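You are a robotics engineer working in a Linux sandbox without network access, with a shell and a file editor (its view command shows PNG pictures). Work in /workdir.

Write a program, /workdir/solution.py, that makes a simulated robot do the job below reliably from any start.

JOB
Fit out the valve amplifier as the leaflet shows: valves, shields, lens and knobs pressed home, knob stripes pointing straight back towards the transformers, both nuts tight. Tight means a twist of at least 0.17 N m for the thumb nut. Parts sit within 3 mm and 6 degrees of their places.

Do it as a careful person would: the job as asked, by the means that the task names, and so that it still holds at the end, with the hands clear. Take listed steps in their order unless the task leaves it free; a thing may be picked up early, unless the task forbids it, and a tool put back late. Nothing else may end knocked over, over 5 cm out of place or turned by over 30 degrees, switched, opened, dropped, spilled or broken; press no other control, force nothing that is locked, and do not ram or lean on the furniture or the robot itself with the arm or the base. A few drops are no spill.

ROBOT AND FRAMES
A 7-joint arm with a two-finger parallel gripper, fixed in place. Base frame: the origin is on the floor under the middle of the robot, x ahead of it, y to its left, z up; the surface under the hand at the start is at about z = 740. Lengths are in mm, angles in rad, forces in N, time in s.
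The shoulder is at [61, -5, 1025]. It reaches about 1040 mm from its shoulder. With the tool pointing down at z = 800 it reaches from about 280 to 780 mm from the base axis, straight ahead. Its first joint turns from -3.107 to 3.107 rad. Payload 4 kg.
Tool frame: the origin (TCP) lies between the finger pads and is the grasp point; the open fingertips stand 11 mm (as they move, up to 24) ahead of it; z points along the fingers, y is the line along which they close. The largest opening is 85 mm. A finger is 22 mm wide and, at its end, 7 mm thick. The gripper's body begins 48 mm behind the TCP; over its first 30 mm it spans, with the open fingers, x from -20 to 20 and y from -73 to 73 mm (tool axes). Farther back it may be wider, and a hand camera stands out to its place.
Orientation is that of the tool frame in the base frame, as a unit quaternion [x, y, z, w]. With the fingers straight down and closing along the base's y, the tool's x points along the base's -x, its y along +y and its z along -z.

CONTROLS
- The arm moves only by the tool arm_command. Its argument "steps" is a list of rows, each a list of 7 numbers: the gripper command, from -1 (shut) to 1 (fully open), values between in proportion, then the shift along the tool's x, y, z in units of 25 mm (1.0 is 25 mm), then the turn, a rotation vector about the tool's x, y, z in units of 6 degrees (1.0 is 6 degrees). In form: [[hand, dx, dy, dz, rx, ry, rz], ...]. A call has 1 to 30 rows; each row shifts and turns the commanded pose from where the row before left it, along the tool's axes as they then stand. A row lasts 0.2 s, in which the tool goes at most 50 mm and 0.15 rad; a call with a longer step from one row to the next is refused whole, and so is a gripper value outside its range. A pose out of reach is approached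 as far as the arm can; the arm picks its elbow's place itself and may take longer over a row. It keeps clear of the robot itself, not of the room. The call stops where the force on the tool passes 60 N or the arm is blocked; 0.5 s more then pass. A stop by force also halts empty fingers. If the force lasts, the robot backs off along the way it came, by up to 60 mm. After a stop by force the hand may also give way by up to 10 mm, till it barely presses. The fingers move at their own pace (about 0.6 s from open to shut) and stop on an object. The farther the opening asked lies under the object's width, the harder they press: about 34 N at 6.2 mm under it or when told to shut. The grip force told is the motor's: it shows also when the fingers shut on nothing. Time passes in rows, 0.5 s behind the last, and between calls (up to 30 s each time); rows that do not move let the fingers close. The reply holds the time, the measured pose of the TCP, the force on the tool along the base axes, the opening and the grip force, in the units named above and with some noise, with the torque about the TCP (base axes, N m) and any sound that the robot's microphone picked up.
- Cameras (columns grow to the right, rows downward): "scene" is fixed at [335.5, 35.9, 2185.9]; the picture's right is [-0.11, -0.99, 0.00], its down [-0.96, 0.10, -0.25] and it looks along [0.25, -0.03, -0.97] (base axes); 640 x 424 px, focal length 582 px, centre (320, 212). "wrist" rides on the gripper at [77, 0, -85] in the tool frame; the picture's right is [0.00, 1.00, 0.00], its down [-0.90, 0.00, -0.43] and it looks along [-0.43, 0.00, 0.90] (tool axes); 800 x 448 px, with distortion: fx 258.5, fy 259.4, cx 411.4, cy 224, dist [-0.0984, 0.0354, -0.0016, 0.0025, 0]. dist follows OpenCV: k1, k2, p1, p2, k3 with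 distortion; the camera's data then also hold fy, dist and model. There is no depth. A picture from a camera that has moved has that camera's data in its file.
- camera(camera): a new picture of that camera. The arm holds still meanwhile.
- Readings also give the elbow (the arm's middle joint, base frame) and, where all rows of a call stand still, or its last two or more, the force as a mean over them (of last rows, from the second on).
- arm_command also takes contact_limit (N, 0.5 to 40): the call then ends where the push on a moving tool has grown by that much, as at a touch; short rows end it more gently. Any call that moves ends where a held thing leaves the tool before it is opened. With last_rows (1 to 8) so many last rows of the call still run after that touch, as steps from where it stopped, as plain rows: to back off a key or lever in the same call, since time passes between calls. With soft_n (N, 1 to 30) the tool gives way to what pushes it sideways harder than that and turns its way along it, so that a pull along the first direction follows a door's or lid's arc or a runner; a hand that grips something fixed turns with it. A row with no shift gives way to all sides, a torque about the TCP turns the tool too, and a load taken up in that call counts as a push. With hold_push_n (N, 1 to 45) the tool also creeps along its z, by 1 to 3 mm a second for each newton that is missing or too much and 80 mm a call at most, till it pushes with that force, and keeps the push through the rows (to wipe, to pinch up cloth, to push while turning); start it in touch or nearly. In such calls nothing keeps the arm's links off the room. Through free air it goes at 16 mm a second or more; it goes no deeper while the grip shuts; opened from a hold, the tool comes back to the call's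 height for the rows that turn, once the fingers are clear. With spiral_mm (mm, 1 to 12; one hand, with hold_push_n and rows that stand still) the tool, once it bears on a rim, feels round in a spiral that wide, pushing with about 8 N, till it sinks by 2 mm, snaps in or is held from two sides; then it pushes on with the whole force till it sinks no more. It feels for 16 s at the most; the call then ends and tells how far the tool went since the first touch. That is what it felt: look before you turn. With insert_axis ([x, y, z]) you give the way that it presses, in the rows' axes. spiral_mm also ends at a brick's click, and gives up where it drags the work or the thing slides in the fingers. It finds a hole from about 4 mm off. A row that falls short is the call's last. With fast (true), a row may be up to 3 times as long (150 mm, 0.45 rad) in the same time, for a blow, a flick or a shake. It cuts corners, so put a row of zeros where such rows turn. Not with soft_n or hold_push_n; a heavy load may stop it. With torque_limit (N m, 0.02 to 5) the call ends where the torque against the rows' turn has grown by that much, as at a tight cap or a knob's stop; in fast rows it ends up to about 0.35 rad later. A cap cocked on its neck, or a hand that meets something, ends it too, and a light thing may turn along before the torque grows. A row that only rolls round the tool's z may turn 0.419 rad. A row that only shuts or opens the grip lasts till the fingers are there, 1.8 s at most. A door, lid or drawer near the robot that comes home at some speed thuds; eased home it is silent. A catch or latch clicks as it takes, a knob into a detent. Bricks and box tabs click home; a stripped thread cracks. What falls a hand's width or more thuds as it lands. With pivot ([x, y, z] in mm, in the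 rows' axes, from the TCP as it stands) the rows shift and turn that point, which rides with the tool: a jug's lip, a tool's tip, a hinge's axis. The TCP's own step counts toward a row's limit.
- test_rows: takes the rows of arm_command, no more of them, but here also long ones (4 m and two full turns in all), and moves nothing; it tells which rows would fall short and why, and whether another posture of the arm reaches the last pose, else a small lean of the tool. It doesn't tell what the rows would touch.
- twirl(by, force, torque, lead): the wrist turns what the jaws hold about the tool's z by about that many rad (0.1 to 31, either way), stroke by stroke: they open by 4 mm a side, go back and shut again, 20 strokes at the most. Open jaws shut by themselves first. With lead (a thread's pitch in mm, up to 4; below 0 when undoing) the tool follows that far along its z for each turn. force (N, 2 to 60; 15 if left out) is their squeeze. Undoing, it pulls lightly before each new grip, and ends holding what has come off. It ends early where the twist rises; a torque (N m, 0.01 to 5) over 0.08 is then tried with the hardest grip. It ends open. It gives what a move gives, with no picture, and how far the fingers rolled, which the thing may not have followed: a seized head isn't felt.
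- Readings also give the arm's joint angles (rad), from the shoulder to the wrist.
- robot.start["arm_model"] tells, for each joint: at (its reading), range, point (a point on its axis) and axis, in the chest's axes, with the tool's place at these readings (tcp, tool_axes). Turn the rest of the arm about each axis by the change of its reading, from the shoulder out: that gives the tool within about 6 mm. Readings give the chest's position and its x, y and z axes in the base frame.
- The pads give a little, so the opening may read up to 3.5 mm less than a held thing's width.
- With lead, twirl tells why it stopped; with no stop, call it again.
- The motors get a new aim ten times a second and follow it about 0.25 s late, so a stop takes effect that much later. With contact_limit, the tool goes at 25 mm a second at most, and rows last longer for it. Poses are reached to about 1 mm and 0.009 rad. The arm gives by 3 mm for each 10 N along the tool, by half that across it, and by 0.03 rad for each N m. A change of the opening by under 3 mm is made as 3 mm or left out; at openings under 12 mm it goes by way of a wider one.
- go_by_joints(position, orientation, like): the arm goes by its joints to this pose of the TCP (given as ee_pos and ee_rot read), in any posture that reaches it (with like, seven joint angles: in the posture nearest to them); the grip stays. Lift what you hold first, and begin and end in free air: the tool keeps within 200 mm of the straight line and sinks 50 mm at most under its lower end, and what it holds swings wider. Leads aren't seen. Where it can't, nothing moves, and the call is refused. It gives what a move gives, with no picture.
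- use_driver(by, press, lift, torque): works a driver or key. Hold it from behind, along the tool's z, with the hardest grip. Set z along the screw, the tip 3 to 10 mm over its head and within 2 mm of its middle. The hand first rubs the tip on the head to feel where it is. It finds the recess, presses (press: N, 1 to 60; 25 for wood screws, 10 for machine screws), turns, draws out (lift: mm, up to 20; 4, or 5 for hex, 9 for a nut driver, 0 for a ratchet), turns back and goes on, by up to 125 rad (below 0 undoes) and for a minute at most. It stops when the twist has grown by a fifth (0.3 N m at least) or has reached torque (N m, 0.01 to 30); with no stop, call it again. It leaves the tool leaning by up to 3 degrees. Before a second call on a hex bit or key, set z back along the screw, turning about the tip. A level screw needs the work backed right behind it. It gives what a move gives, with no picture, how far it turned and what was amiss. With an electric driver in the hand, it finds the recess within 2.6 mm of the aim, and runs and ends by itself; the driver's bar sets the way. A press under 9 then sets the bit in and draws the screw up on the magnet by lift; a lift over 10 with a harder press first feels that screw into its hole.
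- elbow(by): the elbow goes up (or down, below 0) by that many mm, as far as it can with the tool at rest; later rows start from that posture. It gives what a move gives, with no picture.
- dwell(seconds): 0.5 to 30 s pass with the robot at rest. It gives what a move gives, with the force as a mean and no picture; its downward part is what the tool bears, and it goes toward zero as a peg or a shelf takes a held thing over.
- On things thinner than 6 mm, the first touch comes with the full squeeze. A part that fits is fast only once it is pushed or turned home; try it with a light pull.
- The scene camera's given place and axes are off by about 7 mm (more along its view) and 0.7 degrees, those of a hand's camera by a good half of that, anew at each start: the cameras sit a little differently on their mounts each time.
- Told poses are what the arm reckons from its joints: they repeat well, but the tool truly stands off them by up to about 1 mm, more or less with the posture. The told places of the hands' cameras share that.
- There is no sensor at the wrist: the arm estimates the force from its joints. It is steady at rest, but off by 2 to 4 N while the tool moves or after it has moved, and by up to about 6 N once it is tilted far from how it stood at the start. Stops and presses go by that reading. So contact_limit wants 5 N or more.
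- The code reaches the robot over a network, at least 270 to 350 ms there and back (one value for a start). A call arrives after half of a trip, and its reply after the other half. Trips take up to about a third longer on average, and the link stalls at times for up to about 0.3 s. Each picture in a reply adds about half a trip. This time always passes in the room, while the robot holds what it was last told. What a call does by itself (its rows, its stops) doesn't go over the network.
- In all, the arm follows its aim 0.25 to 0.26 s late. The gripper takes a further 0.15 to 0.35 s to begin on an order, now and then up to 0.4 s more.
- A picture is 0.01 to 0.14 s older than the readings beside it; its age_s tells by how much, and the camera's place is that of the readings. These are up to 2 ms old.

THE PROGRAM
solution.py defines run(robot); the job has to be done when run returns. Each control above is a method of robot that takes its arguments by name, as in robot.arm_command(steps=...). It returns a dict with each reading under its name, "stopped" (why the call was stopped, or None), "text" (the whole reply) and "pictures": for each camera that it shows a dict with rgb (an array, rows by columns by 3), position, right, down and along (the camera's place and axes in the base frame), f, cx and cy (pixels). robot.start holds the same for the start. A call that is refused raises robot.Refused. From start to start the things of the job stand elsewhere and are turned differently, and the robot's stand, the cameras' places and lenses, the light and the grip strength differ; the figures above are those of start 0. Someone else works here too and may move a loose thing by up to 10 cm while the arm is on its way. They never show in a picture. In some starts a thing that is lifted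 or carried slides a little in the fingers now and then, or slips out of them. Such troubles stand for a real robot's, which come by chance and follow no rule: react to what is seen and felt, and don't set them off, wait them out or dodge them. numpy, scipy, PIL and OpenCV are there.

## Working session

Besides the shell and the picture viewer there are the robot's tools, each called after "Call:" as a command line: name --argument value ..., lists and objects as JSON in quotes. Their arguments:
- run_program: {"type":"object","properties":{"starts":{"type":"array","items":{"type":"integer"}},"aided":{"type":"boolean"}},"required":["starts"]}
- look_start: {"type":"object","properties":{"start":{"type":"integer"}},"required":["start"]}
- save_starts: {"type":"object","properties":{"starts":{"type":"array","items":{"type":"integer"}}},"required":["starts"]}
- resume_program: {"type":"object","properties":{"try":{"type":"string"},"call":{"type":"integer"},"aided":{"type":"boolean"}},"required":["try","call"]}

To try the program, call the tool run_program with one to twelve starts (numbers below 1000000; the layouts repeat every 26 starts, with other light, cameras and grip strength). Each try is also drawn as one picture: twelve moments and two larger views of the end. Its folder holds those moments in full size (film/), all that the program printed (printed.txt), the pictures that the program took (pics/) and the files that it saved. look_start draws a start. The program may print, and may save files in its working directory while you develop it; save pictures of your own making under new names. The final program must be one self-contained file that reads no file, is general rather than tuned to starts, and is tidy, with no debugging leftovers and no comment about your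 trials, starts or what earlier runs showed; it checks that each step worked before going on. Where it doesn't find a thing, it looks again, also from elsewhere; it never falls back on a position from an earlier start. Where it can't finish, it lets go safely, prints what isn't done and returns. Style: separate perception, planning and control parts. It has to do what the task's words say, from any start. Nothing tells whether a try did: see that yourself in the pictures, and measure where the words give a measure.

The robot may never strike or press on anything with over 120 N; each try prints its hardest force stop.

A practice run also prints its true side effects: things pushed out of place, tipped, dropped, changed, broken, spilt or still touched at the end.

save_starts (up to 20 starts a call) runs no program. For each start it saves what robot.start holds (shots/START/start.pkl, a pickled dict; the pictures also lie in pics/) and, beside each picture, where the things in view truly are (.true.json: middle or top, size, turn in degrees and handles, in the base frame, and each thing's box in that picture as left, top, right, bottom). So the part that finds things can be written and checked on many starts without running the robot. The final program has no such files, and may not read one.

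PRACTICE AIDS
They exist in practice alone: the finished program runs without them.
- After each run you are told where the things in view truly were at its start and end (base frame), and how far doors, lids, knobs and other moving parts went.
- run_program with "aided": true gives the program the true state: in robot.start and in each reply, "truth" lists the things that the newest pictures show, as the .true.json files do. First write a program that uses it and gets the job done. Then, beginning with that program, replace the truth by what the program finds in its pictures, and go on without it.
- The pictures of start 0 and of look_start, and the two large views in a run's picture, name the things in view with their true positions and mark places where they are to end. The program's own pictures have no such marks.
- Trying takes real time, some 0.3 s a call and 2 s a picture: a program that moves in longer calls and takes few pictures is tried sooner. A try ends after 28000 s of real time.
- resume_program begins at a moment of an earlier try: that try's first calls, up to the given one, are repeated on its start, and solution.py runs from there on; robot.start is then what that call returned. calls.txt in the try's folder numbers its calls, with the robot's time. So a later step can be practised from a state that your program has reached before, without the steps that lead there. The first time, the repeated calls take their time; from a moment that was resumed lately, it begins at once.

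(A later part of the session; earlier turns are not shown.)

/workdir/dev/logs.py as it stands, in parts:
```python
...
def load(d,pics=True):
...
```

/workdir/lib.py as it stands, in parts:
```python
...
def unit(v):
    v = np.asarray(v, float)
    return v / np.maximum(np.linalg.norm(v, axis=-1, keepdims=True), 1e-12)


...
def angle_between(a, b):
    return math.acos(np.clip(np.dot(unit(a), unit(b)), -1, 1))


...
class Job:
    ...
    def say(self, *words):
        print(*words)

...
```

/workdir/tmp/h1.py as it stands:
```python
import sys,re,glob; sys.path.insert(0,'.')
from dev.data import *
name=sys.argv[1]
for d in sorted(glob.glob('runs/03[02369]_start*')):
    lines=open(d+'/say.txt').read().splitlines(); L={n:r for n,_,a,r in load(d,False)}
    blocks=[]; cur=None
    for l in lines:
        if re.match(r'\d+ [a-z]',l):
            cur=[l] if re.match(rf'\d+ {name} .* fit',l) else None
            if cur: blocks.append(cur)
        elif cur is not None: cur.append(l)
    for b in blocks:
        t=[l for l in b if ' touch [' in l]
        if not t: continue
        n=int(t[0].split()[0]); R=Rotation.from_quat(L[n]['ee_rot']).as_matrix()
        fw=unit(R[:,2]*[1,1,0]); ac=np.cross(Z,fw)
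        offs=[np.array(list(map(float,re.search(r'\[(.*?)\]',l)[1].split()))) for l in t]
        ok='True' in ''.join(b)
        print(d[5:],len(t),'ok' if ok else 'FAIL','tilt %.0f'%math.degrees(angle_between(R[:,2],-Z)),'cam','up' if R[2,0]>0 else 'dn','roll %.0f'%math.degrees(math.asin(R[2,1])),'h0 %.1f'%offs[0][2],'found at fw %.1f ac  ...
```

```bash
cd /workdir && export OMP_NUM_THREADS=1 && for k in "valve shield" "small valve" "output valve"; do python tmp/h1.py "$k" > tmp/h1.txt; echo "$k" $(wc -l < tmp/h1.txt) first-try $(awk '$2==1 && $3=="ok"' tmp/h1.txt | wc -l); awk '$2>1 || $3!="ok"' tmp/h1.txt | sed 's/_start/ /; s/found at //; s/roll -*0 //' | cut -c1-80; done
```

```text
valve shield 118 first-try 75
030 1 3 ok tilt 52 cam dn h0 11.8 fw 1.6 ac 0.4 h 2.6 ['-0.1']
030 10 2 ok tilt 60 cam dn h0 11.3 fw -1.8 ac -0.1 h 10.9 ['-0.9']
030 2 2 ok tilt 52 cam dn h0 10.7 fw -2.2 ac -0.3 h 10.5 ['-1.0']
030 8 3 ok tilt 45 cam dn h0 10.9 fw 2.3 ac -0.8 h 45.4 ['-0.2']
032 1 25 FAIL tilt 38 cam dn h0 12.6  ['-0.1']
032 1 3 ok tilt 60 cam dn h0 9.4 fw 1.3 ac -0.0 h -1.1 ['-0.4']
032 6 4 ok tilt 67 cam up h0 9.8 fw 1.0 ac 1.1 h -1.3 ['-0.9']
032 9 3 ok tilt 53 cam dn h0 10.3 fw 0.5 ac 0.1 h 0.1 ['-0.5']
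032 9 3 ok tilt 30 cam dn h0 11.5 fw 1.1 ac -0.3 h 11.2 ['-0.9']
033 14 2 ok tilt 38 cam dn h0 11.7 fw -1.1 ac 0.3 h 0.9 ['-0.1']
033 16 5 ok tilt 38 cam dn h0 10.8 fw -0.3 ac 1.1 h 10.8 ['-0.1']
033 17 7 ok tilt 60 cam dn h0 10.6 fw 1.2 ac 0.9 h -0.1 ['-0.9']
033 18 3 ok tilt 60 cam dn h0 11.2 fw 1.4 ac -0.2 h 1.1 ['-0.1']
033 19 3 ok tilt 60 cam dn h0 11.1 fw 1.3 ac 0.2 h 0.8 ['-0.1']
033 21 3 ok tilt 67 cam dn h0 12.9 fw 1.3 ac 0.1 h 2.0 ['-1.0']
033 3 2 ok tilt 68 cam dn h0 9.7 fw -1.5 ac 0.6 h 9.9 ['-0.9']
036 16 25 FAIL tilt 38 cam dn h0 10.5  ['-0.1']
036 18 3 ok tilt 60 cam dn h0 12.9 fw 1.5 ac -0.5 h 1.9 ['-0.9']
036 20 5 ok tilt 52 cam dn h0 11.2 fw -0.3 ac 0.5 h 0.9 ['-0.6']
036 20 5 ok tilt 30 cam dn h0 10.0 fw -0.4 ac 1.3 h 9.7 ['-0.2']
036 21 6 ok tilt 67 cam dn h0 11.8 fw 1.2 ac -1.3 h 11.4 ['-1.0']
036 21 3 ok tilt 30 cam dn h0 9.1 fw 1.4 ac -0.3 h 8.7 ['-1.0']
036 22 3 ok tilt 53 cam dn h0 49.3 fw -0.9 ac -0.5 h 1.9 ['-0.1']
036 24 3 ok tilt 68 cam dn h0 9.9 fw 1.2 ac -0.3 h 9.6 ['-0.6']
036 24 7 ok tilt 53 cam dn h0 11.3 fw 0.3 ac 1.1 h 11.2 ['-0.9']
036 25 9 ok tilt 68 cam dn h0 10.8 fw -2.0 ac 1.4 h 11.0 ['-0.4']
036 25 3 ok tilt 30 cam dn h0 11.3 fw 1.2 ac -0.5 h 0.4 ['-0.4']
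036 49 3 ok tilt 45 cam dn h0 11.4 fw 0.5 ac -0.8 h 0.4 ['-0.1']
036 49 3 ok tilt 37 cam dn h0 9.9 fw 1.5 ac 0.2 h -1.3 ['-1.0']
039 100 3 ok tilt 53 cam dn h0 11.5 fw 1.3 ac -0.1 h 11.2 ['0.0']
039 100 10 ok tilt 37 cam dn h0 10.7 fw 1.7 ac -1.9 h 10.0 ['0.0']
039 100 3 ok tilt 60 cam dn h0 11.2 fw 1.2 ac 0.2 h 0.5 ['0.0']
039 101 11 ok tilt 30 cam dn h0 11.8 fw 2.2 ac 1.0 h 11.8 ['-0.5']
039 102 25 FAIL tilt 68 cam up h0 9.2  ['-0.4']
039 103 3 ok tilt 68 cam dn h0 11.4 fw 1.0 ac 0.1 h 1.0 ['-0.1']
039 103 25 FAIL tilt 30 cam dn h0 10.9  ['-0.4']
039 103 7 ok tilt 52 cam dn h0 10.8 fw 0.3 ac 0.9 h -0.3 ['-1.4']
039 103 3 ok tilt 29 cam dn h0 12.0 fw 1.3 ac 0.0 h 11.5 ['-0.8']
039 104 3 ok tilt 30 cam dn h0 10.9 fw 2.0 ac 0.2 h 0.0 ['-1.2']
039 105 7 ok tilt 53 cam dn h0 10.3 fw 0.5 ac 1.3 h 10.2 ['-0.1']
039 22 3 ok tilt 53 cam dn h0 11.2 fw 1.9 ac 0.1 h 0.7 ['-0.1']
039 22 3 ok tilt 52 cam dn h0 10.7 fw 1.4 ac 0.1 h -0.1 ['-0.1']
039 24 11 ok tilt 53 cam dn h0 9.4 fw 1.6 ac 0.7 h 9.2 ['-1.3']
small valve 120 first-try 115
030 23 6 FAIL tilt 28 cam up h0 4.5  ['-0.5']
032 12 2 FAIL tilt 60 cam dn h0 18.9  ['-0.6']
032 6 3 ok tilt 68 cam up h0 12.2 fw -1.6 ac -1.0 h 9.5 ['-0.1']
033 17 2 ok tilt 68 cam up h0 13.4 fw 1.9 ac -0.6 h 12.7 ['-0.1']
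039 101 2 FAIL tilt 28 cam up h0 3.3  ['-0.5']
output valve 80 first-try 72
030 7 2 ok tilt 61 cam dn h0 5.7 fw -1.5 ac -0.3 h 4.9 ['0.2']
032 1 2 ok tilt 31 cam dn h0 14.5 fw -2.2 ac -0.1 h 10.8 ['-0.2']
032 11 2 ok tilt 31 cam dn h0 10.9 fw -2.0 ac -1.4 h 8.8 ['1.5']
032 13 2 ok tilt 54 cam dn h0 5.5 fw -0.0 ac 0.3 h 8.6 ['0.3']
033 15 2 ok tilt 53 cam dn h0 7.5 fw -1.1 ac 0.1 h 4.2 ['0.2']
036 20 3 ok tilt 69 cam up h0 11.4 fw -0.7 ac 0.8 h 7.6 ['0.6']
036 22 2 ok tilt 54 cam dn h0 11.3 fw -2.3 ac -0.0 h 10.4 ['-0.2']
036 25 3 ok tilt 68 cam up h0 8.0 fw -0.6 ac 0.5 h 10.0 ['1.0']
```

```bash
cd /workdir && export OMP_NUM_THREADS=1 && cat > tmp/h3.py <<'EOF'
import sys,re,glob,collections,pickle; sys.path.insert(0,'.')
from dev.data import *
res=collections.defaultdict(list)
for d in sorted(glob.glob('runs/03[2369]_start*')+glob.glob('runs/04*_start*')):
    if not os.path.exists(d+'/log.pkl'): continue
    lines=open(d+'/say.txt').read().splitlines(); L={n:r for n,_,a,r in load(d,False) if isinstance(r,dict)}
    blocks=[]; cur=None
    for l in lines:
        if re.match(r'\d+ [a-z]',l):
            cur=[l] if re.match(r'\d+ .* fit',l) else None
            if cur: blocks.append(cur)
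        elif cur is not None: cur.append(l)
    for b in blocks:
        t=[l for l in b if ' touch [' in l]
        if not t: continue
        name=re.match(r'\d+ (.*?) \(',b[0])[1]; k=KINDS[name]; tn=[a for a in NAMES if NAMES[a] is k][0]
        n=int(t[0].split()[0]); ee=np.array(L[n]['ee_pos'])
        def near(r,p):
            c=[np.array(t['centre'],float) for t in r.get('truth') or [] if t['name']==tn]
            return min(c,key=lambda c:np.linalg.norm(c-p)) if c else None
        c0,c1=near(L[n-1],ee+10*Z),near(L[n],ee)
        if c0 is None or c1 is None or np.linalg.norm(c1-ee)>70: continue
        ends=[near(L[m],c1-10*Z) for m in L if m>n]; ends=[e for e in ends if e is not None and abs(e[2]-792-k.seat)<1.5 and np.linalg.norm((e-c1)[:2])<8]
        if not ends: continue
        seat=np.mean(ends[-30:],axis=0); R=Rotation.from_quat(L[n]['ee_rot']).as_matrix()
        fw=unit(R[:,2]*[1,1,0]); ac=np.cross(Z,fw)
        res[name,'up' if R[2,0]>0 else 'dn'].append(((c0-seat)@fw,(c0-seat)@ac,(c1-seat)@fw,len(t)==1,math.degrees(angle_between(R[:,2],-Z)),(c0-seat)@unit(seat*[1,1,0]),fw@unit(seat*[1,1,0])))
pickle.dump(dict(res),open('tmp/h3.pkl','wb'))
for key,v in sorted(res.items()):
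    a=np.array(v); a=a[np.abs(a[:,:3]).max(axis=1)<6]
    print(key,len(a),'hover fw %.2f+-%.2f ac %.2f+-%.2f touch fw %.2f  first %.2f  radial %.2f'%(a[:,0].mean(),a[:,0].std(),a[:,1].mean(),a[:,1].std(),a[:,2].mean(),a[:,3].mean(),a[:,5].mean()),'| miss fw %.2f'%a[a[:,3]==0,0].mean() if (a[:,3]==0).any() else '')
EOF
python tmp/h3.py
```

```text
('knob', 'dn') 27 hover fw 0.43+-1.02 ac 0.07+-0.67 touch fw 0.22  first 1.00  radial 0.33 
('knob', 'up') 84 hover fw -0.62+-0.90 ac 0.11+-0.66 touch fw -0.30  first 1.00  radial -0.19 
('lamp lens', 'dn') 8 hover fw -0.13+-0.66 ac 0.27+-0.55 touch fw -0.16  first 1.00  radial 0.21 
('lamp lens', 'up') 18 hover fw 0.39+-0.55 ac 0.27+-0.52 touch fw 0.17  first 1.00  radial 0.28 
('output valve', 'dn') 57 hover fw 0.34+-0.85 ac -0.10+-0.73 touch fw 0.45  first 0.91  radial 0.14 | miss fw 1.57
('output valve', 'up') 7 hover fw 0.48+-0.78 ac -0.03+-0.15 touch fw 0.60  first 0.71  radial 0.12 | miss fw 1.68
('rectifier valve', 'dn') 39 hover fw -0.14+-1.09 ac 0.39+-0.89 touch fw 0.14  first 0.67  radial -0.07 | miss fw -0.87
('rectifier valve', 'up') 3 hover fw -1.40+-0.43 ac -0.08+-0.72 touch fw -1.40  first 0.33  radial -1.16 | miss fw -1.60
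('small valve', 'dn') 88 hover fw -0.21+-1.02 ac 0.04+-0.75 touch fw -0.08  first 0.99  radial -0.00 | miss fw 3.16
('small valve', 'up') 7 hover fw 0.39+-1.09 ac -0.40+-0.60 touch fw 0.66  first 0.57  radial 0.52 | miss fw 0.93
('thumb nut', 'up') 5 hover fw 0.02+-0.82 ac 0.04+-0.58 touch fw 0.00  first 1.00  radial -0.09 
('valve guard', 'dn') 1 hover fw 0.11+-0.00 ac 0.99+-0.00 touch fw 0.11  first 1.00  radial -1.00 
('valve guard', 'up') 28 hover fw 0.20+-0.68 ac -0.15+-0.74 touch fw 0.27  first 0.96  radial -0.11 | miss fw 0.98
('valve shield', 'dn') 88 hover fw -0.35+-1.11 ac 0.14+-0.71 touch fw -0.31  first 0.59  radial -0.08 | miss fw -0.98
('valve shield', 'up') 7 hover fw -0.16+-0.88 ac -0.04+-0.70 touch fw 0.35  first 0.71  radial 0.17 | miss fw 0.22
```

```bash
cd /workdir && sed -n 143,280p src/b1_view.py; cat src/c1_kin.py; cat dev/build.sh
```

```text
# ---- The amplifier and the camera's mounting ----


def deck_print(x, y):
    """The brightness of the amplifier's deck at these points, seen from above, and where it counts."""
    def within(places, radius):
        return np.min([np.hypot(x - a, y - b) for a, b in places], axis=0) < radius

    shade = np.where(np.abs(y) < 111, np.where(np.abs(x) < 148, 1.0, np.where(np.abs(x) < 162, 0.15, 0.5)), 0.5)
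    shade[within(RINGS, 21) & ~within(RINGS, 16.8)] = 0.1
    shade[within(COLLARS, 12) | within(DIALS + [LAMP], 4)] = 0.5
    for a, b in TRANSFORMERS:
        shade[(np.abs(x - a) < 39) & (np.abs(y - b) < 25)] = 0.1
    return shade, (np.abs(x) < 170) & (np.abs(y + 10) < 115)


def best_match(image, template, mask=None):
    """The best correlation, and its (x, y) offset from the image's middle in pixels."""
    scores = np.nan_to_num(cv2.matchTemplate(image, template, cv2.TM_CCOEFF_NORMED, mask=mask), posinf=0, neginf=0)
    _, score, _, (u, v) = cv2.minMaxLoc(scores)
    if not (0 < u < scores.shape[1] - 1 and 0 < v < scores.shape[0] - 1):
        return 0.0, np.zeros(2)
    peak = [at + 0.5 * (before - after) / min(before + after - 2 * score, -1e-9)
            for at, (before, _, after) in ((u, scores[v, u - 1:u + 2]), (v, scores[v - 1:v + 2, u]))]
    return score, np.array(peak) - (np.array(scores.shape[::-1]) - 1) / 2


def slide_and_turn(image, frame, step, drawing, half, yaws):
    """Matches a drawing, which gives a shade and a mask for points, to an image taken over a frame's plane.

    Gives the best correlation and the drawing's pose there.
    """
    best = 0.0, frame
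    for yaw in yaws:
        x, y, _ = plane_grid(Pose(turn(Z, -yaw), np.zeros(3)), half, half, step).transpose(2, 0, 1)
        shade, mask = (layer.astype(np.float32) for layer in drawing(x, y))
        score, offset = best_match(image.astype(np.float32), cv2.GaussianBlur(shade, (0, 0), 0.8), mask)
        if score > best[0]:
            best = score, frame @ Pose(turn(Z, yaw), np.append(offset * step, 0))
    return best


def degrees_range(half, step):
    return np.radians(np.arange(-half, half + step / 2, step))


def match_deck(view, guess, span, step, yaws):
    """Looks for the deck's print round a guess; gives the best score and pose."""
    grid = plane_grid(guess, span + 200, span + 200, step)
    blue, clear = view.flatten(np.sqrt(view.rgb[..., 2], dtype=np.float32), grid)
    if clear.sum() * step ** 2 < 4e4:
        return 0.0, guess
    return slide_and_turn(np.where(clear, blue, np.median(blue[clear])), guess, step, deck_print, 200, yaws)


def find_amplifier(view):
    """How well the amplifier's deck shows in a picture, up to 1, and its rough pose."""
    ahead = Pose(np.eye(3), np.append(view.lens.pose.p[:2] * 1.3, TABLE_Z + DECK_HEIGHT))
    _, rough = match_deck(view, ahead, 600, 5.0, degrees_range(177, 6))
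    return match_deck(view, rough, 20, 2.0, degrees_range(6, 1))


def mark_template(dial, step):
    """A printed dial or socket ring as a template and its mask."""
    x, y, _ = plane_grid(Pose(np.eye(3), np.zeros(3)), 24, 24, step).transpose(2, 0, 1)
    r = np.hypot(x, y)
    ink, mask = (r > 16.8) & (r < 21), (r > 12.5) & (r < 24)
    if dial:
        ink = np.any([np.hypot(x - 14.5 * math.sin(a), y - 14.5 * math.cos(a)) < (0.8 if a else 1.5)
                      for a in degrees_range(120, 30)], axis=0)
        mask = (r > 11.8) & (r < 18) & (y > -13)
    return cv2.GaussianBlur(1 - ink.astype(np.float32), (0, 0), 0.5 / step), mask.astype(np.float32)


def find_marks(view, amp, span):
    """The dials and rings seen near their expected places, as (point on the deck, pixel) pairs.

    A wide search allows for a wrong scale, and takes only the rings.
    """
    step, found = 0.4, []
    searches = [(RINGS, False, 2, 0.4)] if span > 8 else [(DIALS, True, 1, 0.5), (RINGS, False, 2, 0.75)]
    for places, dial, channel, least in searches:
        template, mask = mark_template(dial, step)
        for x, y in places:
            frame = amp @ Pose(np.eye(3), [x, y, 0])
            patch, clear = view.flatten(view.rgb[..., channel], plane_grid(frame, 24 + span, 24 + span, step))
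            if clear.mean() > 0.9:
                score, offset = best_match(patch, template, mask)
                if score > least:
                    found.append((np.array([x, y, 0.0]), view.lens.project(frame(np.append(offset * step, 0)))))
    return found


def adjust(views, sightings, amp, correction):
    """Fits the amplifier's pose and the camera's correction to the marks seen in each view.

    The arm's told poses are slightly off in each posture, so each view may also shift a little.
    """
    seen = [(view, *map(np.array, zip(*marks))) for view, marks in zip(views, sightings) if marks]
    spread = np.array([6, 6, 12, 0.015, 0.015, 0.015])

    def unpack(v):
        return amp.turned(Z * v[3], amp.p).shifted(v[:3]), v[4:10] * spread

    def residuals(v):
        pose, mounting = unpack(v)
        errors = [(Lens(view.picture, mounting).project(pose(points) + shift) - pixels).ravel() / 0.3
                  for (view, points, pixels), shift in zip(seen, v[10:].reshape(-1, 3))]
        return np.concatenate(errors + [v[4:10], v[10:] / 0.4, [(pose.p[2] - TABLE_Z - DECK_HEIGHT) / 0.7]])

    start = np.concatenate([np.zeros(4), correction / spread, np.zeros(3 * len(seen))])
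    return unpack(least_squares(residuals, start, loss="soft_l1", f_scale=2, x_scale="jac").x)


def calibrate(views, amp):
    """The amplifier's exact pose and the camera's correction, or None if too few marks are seen."""
    correction = np.zeros(6)
    guesses = [match_deck(view, amp, 20, 2.0, degrees_range(3, 1))[1] for view in views]
    for span in (16.0, 5.0, 2.5, 2.0):
        sightings = [find_marks(view, guess, span) for view, guess in zip(views, guesses)]
        if sum(len(marks) >= 2 for marks in sightings) < 4:
            return None
        amp, correction = adjust(views, sightings, amp, correction)
        guesses = [amp] * len(views)
        for view in views:
            view.correct(correction)
    return amp, correction


# ======================================================================================
# Planning
# ======================================================================================


def euler_zyz(R):
    """Both sets of (roll, bend, roll) angles of a stack of rotations."""
    first = np.arctan2(R[:, 1, 2], R[:, 0, 2])
    rest = turn(Z, -first) @ R
    bend = np.arctan2(rest[:, 0, 2], rest[:, 2, 2])
    last = np.arctan2(rest[:, 1, 0], rest[:, 1, 1])
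    return (np.column_stack([first, bend, last]),
            np.column_stack([wrap(first + math.pi), -bend, wrap(last + math.pi)]))


class Kinematics:
    """The arm's postures, from the model that the robot gives of itself."""

    SWIVELS = np.radians(np.arange(-50, 51, 5.0))

    def __init__(self, start):
        model = start["arm_model"]
        chest = Pose(np.array(start["chest axes"]).T, start["chest position"])
        self.at = np.array(model["at"])
        self.low, self.high = np.array(model["range"]).T
        self.points = chest(model["point"])
        self.axes = unit(np.array(model["axis"]) @ chest.R.T)
        tool_axes = np.array(model["tool_axes"]) @ chest.R.T
        self.tool = Pose(axes_from(tool_axes[2], tool_axes[0]), chest(model["tcp"]))
        (tcp,), (R,), (joints,), (axes,) = self.forward(np.zeros(7))
        self.shoulder = np.append(joints[0, :2], joints[1, 2])
        self.upper, self.fore, self.hand = np.diff([joints[1, 2], joints[3, 2], joints[5, 2], tcp[2]])
        self.root = axes_from(Z, np.cross(axes[1], Z))
        self.flange = self.root.T @ R
        self.reach = self.upper + self.fore - 6

    def forward(self, q):
        """Tool positions, tool rotations, joint points and joint axes for a stack of postures."""
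        q = np.atleast_2d(q)
        R, shift = np.tile(np.eye(3), (len(q), 1, 1)), np.zeros((len(q), 3))
        joints, axes = [], []
        for j in range(7):
            joints.append(R @ self.points[j] + shift)
            axes.append(R @ self.axes[j])
            R = R @ turn(self.axes[j], q[:, j] - self.at[j])
            shift = joints[-1] - R @ self.points[j]
        return R @ self.tool.p + shift, R @ self.tool.R, np.stack(joints, 1), np.stack(axes, 1)

    def stretch(self, p, z):
        """Distance from the shoulder to the wrist for tool positions p and tool axes z."""
        return np.linalg.norm(p - self.hand * z - self.shoulder, axis=-1)

    def postures(self, pose):
        """Postures that reach a pose, and how awkward each one is."""
        span = pose.p - self.hand * pose.axis - self.shoulder
        d = np.linalg.norm(span)
        if not 260 < d < self.reach:
            return np.zeros((0, 7)), np.zeros(0)
        up, side, along = axes_from(span, Z).T
        rise = math.acos((self.upper ** 2 + d ** 2 - self.fore ** 2) / (2 * self.upper * d))
        lean = np.outer(np.cos(self.SWIVELS), up) + np.outer(np.sin(self.SWIVELS), side)
        upper = math.cos(rise) * along + math.sin(rise) * lean
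        hinge = unit(np.cross(upper, span))
        bend = math.acos((d ** 2 - self.upper ** 2 - self.fore ** 2) / (2 * self.upper * self.fore))
        frames = np.stack([np.cross(hinge, upper), hinge, upper], -1)
        one, other = euler_zyz(self.root.T @ frames)
        shoulder = np.where(np.abs(one[:, 2:]) < np.abs(other[:, 2:]), one, other) * [1, 1, -1]
        wrists = euler_zyz((frames @ turn(Y, bend)).transpose(0, 2, 1) @ pose.R @ self.flange.T)
        q = np.vstack([np.column_stack([shoulder, np.full(len(upper), bend), wrist * [-1, 1, -1]])
                       for wrist in wrists])
        room = np.minimum(q - self.low, self.high - q)
        cost = (1.2 * np.tile(self.SWIVELS, 2) ** 2 + 0.3 * q[:, 2] ** 2 + 0.12 * q[:, 4] ** 2
                + 12 * np.sum(np.maximum(0.4 - room, 0) ** 2, axis=1) + 6 * np.maximum(q[:, 3] - 1.95, 0) ** 2
                + 8 * np.maximum(0.5 - q[:, 5], 0) ** 2 + 30 * np.maximum(0.15 - q[:, 1], 0) ** 2)
        allowed = (room.min(axis=1) > 0.1) & (q[:, 5] > -0.4)
        return q[allowed], cost[allowed]

    def posture(self, pose, near=None, keenness=1.0):
        """The best posture for a pose and its cost, or (None, inf)."""
        q, cost = self.postures(pose)
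        if not len(q):
            return None, math.inf
        if near is not None:
            cost = cost + keenness * (0.15 * np.abs(q - near).max(axis=1) + 0.02 * np.abs(q - near).sum(axis=1))
        best = cost.argmin()
        return q[best], cost[best]

#!/bin/bash
# build.sh OUT [extra files]
cd /workdir; out=$1; shift; cat src/a*.py src/b*.py src/c*.py src/d*.py $(ls src/e*.py 2>/dev/null) "$@" > $out
```

```bash
cd /workdir && ls && ls src dev && wc -l src/* && cat dev/build.sh && cat dev/ed.py && grep -n "say(\|\.note\|note" src/*.py
```

```text
dev
lib.py
pics
runs
shots
solution.py
src
start0
tmp
dev:
arm7.py
base0.py
brief.sh
build.sh
cam0.py
data.py
drops.py
e1.py
e10.py
e11.py
e12.py
e13.py
e14.py
e15.py
e2.py
e3.py
e4.py
e5.py
e6.py
e7.py
e8.py
e9.py
ed.py
exp.sh
half2.py
hard.py
kin0.py
knobs.py
logs.py
m1.py
m2.py
m3.py
m4.py
mont.py
rec.py
rec2.py
tips.py
tips2.py
wrap.py
x0.py
x1.py

src:
a1_base.py
a2_things.py
a3_parts.py
b1_view.py
b2_parts.py
b3_room.py
c1_kin.py
c2_plan.py
c3_planner.py
c4_looks.py
d_control.py
e_job.py
    87 src/a1_base.py
    77 src/a2_things.py
   137 src/a3_parts.py
   271 src/b1_view.py
   275 src/b2_parts.py
   255 src/b3_room.py
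    88 src/c1_kin.py
   164 src/c2_plan.py
   321 src/c3_planner.py
    72 src/c4_looks.py
   118 src/d_control.py
   452 src/e_job.py
  2317 total
#!/bin/bash
# build.sh OUT [extra files]
cd /workdir; out=$1; shift; cat src/a*.py src/b*.py src/c*.py src/d*.py $(ls src/e*.py 2>/dev/null) "$@" > $out
def sub(p,a,b):
    p='/workdir/src/'+p if not p.startswith(('/','src','dev','tmp')) else p
    s=open(p).read(); assert s.count(a)==1,(p,s.count(a),a); open(p,'w').write(s.replace(a,b))
src/a3_parts.py:90:    note: tuple = None
src/b2_parts.py:259:    lying.note = standing.note = (standing.score, lying.score, bore_evidence(on_head, views))
src/d_control.py:15:        self.note(robot.start)
src/d_control.py:17:    def note(self, reply):
src/d_control.py:38:        return all(self.note(self.robot.arm_command(steps=rows[first:first + 30], **options))
src/d_control.py:58:            return self.note(self.robot.go_by_joints(position=way[-1].p.tolist(), like=posture.tolist(),
src/d_control.py:61:            self.say("  refused", self.joints.round(1), posture.round(1))
src/d_control.py:90:        self.say("   push", round(self.force[2] - unloaded), round(touch - self.pose.p[2], 1))
src/d_control.py:113:        self.note(self.robot.twirl(by=angle, force=15, torque=torque, lead=pitch))
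src/e_job.py:29:    def say(self, *words):
src/e_job.py:47:            self.say("  no route", arm.joints.round(1), goal.round(1))
src/e_job.py:87:                self.note_parts(views, amp.p, 640)
src/e_job.py:92:    def note_parts(self, views, centre, half, spare=()):
src/e_job.py:108:        self.note_parts(views, point, 200)
src/e_job.py:112:        self.note_parts(views, self.bench.amp.p, 760, spare)
src/e_job.py:123:        """Goes most of the way to a hold and notes where the part lies; False if it is not about where it was."""
src/e_job.py:139:        self.say(f"  seen {seen.score:.2f} moved {moved:.1f} {math.degrees(angle_between(seen.pose.axis, part.pose.axis)):.0f}", seen.note and np.round(seen.note, 2))
src/e_job.py:164:            self.say("  plan lost")
src/e_job.py:173:            self.say(f"  gap {arm.gap - part.kind.width:.1f} off", (tool.p - plan.grip.tool.p).round(1))
src/e_job.py:180:            self.say("  touched", (arm.pose.p - plan.grip.tool.p).round(1))
src/e_job.py:191:            self.say("  lost", self.arm.gap, self.arm.pose.p.round())
src/e_job.py:205:            self.say("  laid", (arm.pose.p - release.tool.p).round(1))
src/e_job.py:246:        self.say("  shoved", (arm.pose.p - end.tool.p).round(1))
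src/e_job.py:264:            self.say("  touch", (arm.pose.p - lines[0].p).round(1))
src/e_job.py:276:            self.say("  press", (arm.pose.p - release.p).round(1), arm.snapped)
src/e_job.py:279:                self.say("  spiral", (arm.pose.p - release.p).round(1), arm.snapped)
src/e_job.py:292:                self.say("  press", (self.arm.pose.p - release.p).round(1), False)
src/e_job.py:302:        self.say("  stripe", seen and round(math.degrees(wrap(bearing(seen.R[:, 0]) - bearing(seat.R[:, 0]))), 1))
src/e_job.py:311:                self.say("  press", (arm.pose.p - release.p).round(1), False)
src/e_job.py:314:                self.say("  spiral", (arm.pose.p - release.p).round(1), arm.snapped)
src/e_job.py:333:        self.say("  press", (arm.pose.p - release.p).round(1), arm.snapped)
src/e_job.py:354:            self.say("  twirl", (arm.pose.p - hold.tool.p).round(1), confirmed, arm.text.split("fingers rolled")[-1].split())
src/e_job.py:418:                self.say(kind.name, place, {"install": "fit"}.get(action.__name__, action.__name__), arguments[0].pose.p[:2].round(), arguments[0].tipped, round(getattr(arguments[-1], "cost", 0), 1))
src/e_job.py:425:                self.say(f"{kind.name} search")
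```

```bash
cd /workdir && cat src/a3_parts.py && grep -n "def probing_lines" -A40 src/c4_looks.py
```

```text
# ---- The parts: each has its origin in its middle and its z axis towards its top ----


@dataclass(frozen=True, eq=False)
class Kind:
    name: str
    places: list            # where on the deck the parts of this kind belong
    seat: float             # height of a fitted part's middle over the deck
    profile: list           # (height, radius, colour up to the next entry), from the bottom up
    width: float            # between the pads
    hold: tuple             # the stretch of the body that the pads may touch
    anchors: tuple          # points of that stretch to aim the fingers at
    sunk: float             # when it is fitted, there is no room for fingers below this height
    lying: tuple = None     # if it rests on its side: height of its middle and rise of its axis
    rise: float = 22.0      # how far over its seat it is well clear of all that stands there
    rim: float = 12.0       # how far over its seat it stands if it just misses
    play: float = 1.8       # the spacing of tries that are sure to hit its hole or stud
    tries: int = 12
    rubs: bool = False      # whether it may be rubbed round on a rim without harm
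    yaws: tuple = tuple(np.radians(np.arange(0, 360, 15)))      # how it may be turned when fitted

    @property
    def foot(self):
        return self.profile[0][0]

    @property
    def top(self):
        return self.profile[-1][0]

    @property
    def radius(self):
        return max(r for _, r, _ in self.profile)

    @property
    def core(self):
        """Half the length of the line that the part surrounds by about its radius."""
        return max((GUARD_HALF_LENGTH if self is GUARD else self.top) - self.radius, 0)

    @property
    def long(self):
        return self.hold[1] - self.hold[0] > 20 or bool(self.lying)


OUTPUT = Kind("output valve", RINGS[:2], 37,
              [(-47.5, 0, "pins"), (-47.5, 9, "pins"), (-37, 9, "black"), (-37, 16, "black"), (-15.5, 16, "black"),
               (-15.5, 15, "glass"), (36, 15, "dome"), (42, 12, "dome"), (46, 7, "dome"), (47.5, 0, None)],
              31.0, hold=(-14, 36), anchors=(-4, 4, 12, 20, 28), sunk=-30, lying=(15.4, -0.02))
RECTIFIER = Kind("rectifier valve", RINGS[2:], 39,
                 [(-49.5, 0, "pins"), (-49.5, 9, "pins"), (-38.5, 9, "orange"), (-38.5, 15, "orange"),
                  (-15, 15, "glass"), (-6, 15.5, "glass"), (12, 19, "glass"), (33, 14, "glass"), (39, 14, "dome"),
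                  (46, 9.5, "dome"), (49.5, 0, None)],
                 38.5, hold=(5, 19), anchors=(8, 12, 16), sunk=-30, lying=(18.0, 0.087))
SMALL = Kind("small valve", COLLARS, 21,
             [(-27.5, 0, "pins"), (-27.5, 6.5, "pins"), (-20.5, 6.5, "pins"), (-20.5, 10, "glass"), (20, 10, "dome"),
              (24, 7.5, "dome"), (26.5, 4, "dome"), (27.5, 0, None)],
             20.5, hold=(-20, 20), anchors=(-8, 0, 4, 8, 12), sunk=-7, lying=(10.0, 0.0), rubs=True)
SHIELD = Kind("valve shield", COLLARS, 27, [(-27, 0, "hollow"), (-27, 14, "steel"), (27, 14, "steel"), (27, 0, None)],
              28.5, hold=(-27, 27), anchors=(-20, -12, -4, 4, 12, 20), sunk=-13, lying=(14.0, 0.0), rise=59,
              play=1.2, tries=25)
GUARD = Kind("valve guard", [(0, 12)], 97, [(-3, 15, "black"), (3, 15, None)],
             30.0, hold=(-100, 100), anchors=(-88, -45, -31, -14, 0, 14, 31, 45, 88), sunk=-20, rise=26, rim=16,
             tries=25, yaws=(0, math.pi))
NUT = Kind("thumb nut", POSTS, 107, [(-7, 0, "brass"), (-7, 12.5, "brass"), (7, 12.5, "brass"), (7, 0, None)],
           24.7, hold=(-7, 7), anchors=(-4, 0, 4), sunk=-7, tries=25)
KNOB = Kind("knob", DIALS, 11, [(-8.5, 0, "sheen"), (-8.5, 11.3, "black"), (8.5, 11.3, "sheen"), (8.5, 0, None)],
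            22.4, hold=(-8.5, 8.5), anchors=(-4, 0, 4), sunk=-9, rubs=True, yaws=(math.pi / 2,))
LENS = Kind("lamp lens", [LAMP], 10,
            [(-8, 0, "bore"), (-8, 4.5, "red"), (-8, 8.5, "red"), (2, 8.5, "red"), (6, 6, "red"), (8, 0, None)],
            16.5, hold=(-8, 3), anchors=(-5, -2, 1), sunk=-8, rubs=True)
LEAFLET_ORDER = [OUTPUT, RECTIFIER, SMALL, SHIELD, GUARD, NUT, KNOB, LENS]
GUARD_HALF_LENGTH, GUARD_REST_HEIGHT = 127.0, 14.0
GUARD_REST_BLOCKS = [(-70, 0, 8, 26, 14), (70, 0, 8, 26, 14), (0, 0, 70, 8, 5)]     # place, half sizes and height


UPRIGHT, ON_SIDE, ON_HEAD = range(3)        # by how many quarter turns a part that should stand has tipped over


def resting_pose(kind, x, y, yaw, tipped=UPRIGHT):
    """A part's pose at rest on the table. The yaw is that of its top if it lies, else that of its x axis."""
    height, rise = kind.lying or ((-kind.foot, kind.radius, kind.top)[tipped], (1 - tipped) * math.pi / 2)
    return Pose(turn(Z, yaw) @ turn(Y, math.pi / 2 - rise), [x, y, TABLE_Z + height])


@dataclass(eq=False)
class Part:
    kind: Kind
    pose: Pose
    score: float = 0.0
    note: tuple = None

    @property
    def spine(self):
        return self.pose.R[:, 0] if self.kind is GUARD else self.pose.axis

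    @property
    def tipped(self):
        return UPRIGHT if self.kind.long else round(angle_between(self.pose.axis, Z) / (math.pi / 2))

    @property
    def lies(self):
        return bool(self.kind.lying) or self.tipped == ON_SIDE

    @property
    def yaw(self):
        return bearing(self.pose.axis if self.lies else self.pose.R[:, 0])

    @property
    def flat(self):
        """True if the part lies so low that only the very fingertips can take it."""
        return self.pose.p[2] < TABLE_Z + 4

    def points(self, spacing):
        return self.pose(surface(self.kind, spacing)[0])


@functools.cache
def surface(kind, spacing=1.5):
    """Points all over a part, with their outward normals, the areas they stand for and their colours."""
    if kind is GUARD:
        points = loft_points([(z, -GUARD_HALF_LENGTH, GUARD_HALF_LENGTH, -15, 15) for z in (-3, 3)], spacing)
        normals = unit(np.trunc(points / [GUARD_HALF_LENGTH, 15, 3]))
        return points, normals, np.full(len(points), spacing ** 2), np.full(len(points), "black")
    rows, colours = [], []
    for (s0, r0, colour), (s1, r1, _) in itertools.pairwise(kind.profile):
        length = math.hypot(s1 - s0, r1 - r0)
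        rings = math.ceil(length / spacing)
        for t in (np.arange(rings) + 0.5) / rings:
            s, r = s0 + t * (s1 - s0), r0 + t * (r1 - r0)
            count = math.ceil(math.tau * r / spacing)
            for a in (np.arange(count) + len(rows) * 0.38) * math.tau / count:
                rows.append([*(r * heading(a) + s * Z), *((s1 - s0) * heading(a) + (r0 - r1) * Z) / length,
                             math.tau * r / count * length / rings])
            colours += [colour] * count
    rows = np.array(rows)
    return rows[:, :3], rows[:, 3:6], rows[:, 6], np.array(colours)

64:def probing_lines(tool, kind):
65-    """A pose of the tool over a part's place, and then others ever farther round it.
66-
67-    The pads centre a part between them, so the poses spread less that way.
68-    """
69-    across = unit(tool.R[:, 1] * [1, 1, 0])
70-    spots = [(i + j % 2 / 2, 0.8 * j) for i in range(-4, 5) for j in range(-2, 3)]
71-    spots.sort(key=lambda spot: math.hypot(spot[0], 1.3 * spot[1]))
72-    return [tool.shifted(kind.play * (x * np.cross(across, Z) + y * across)) for x, y in spots[:kind.tries]]
```

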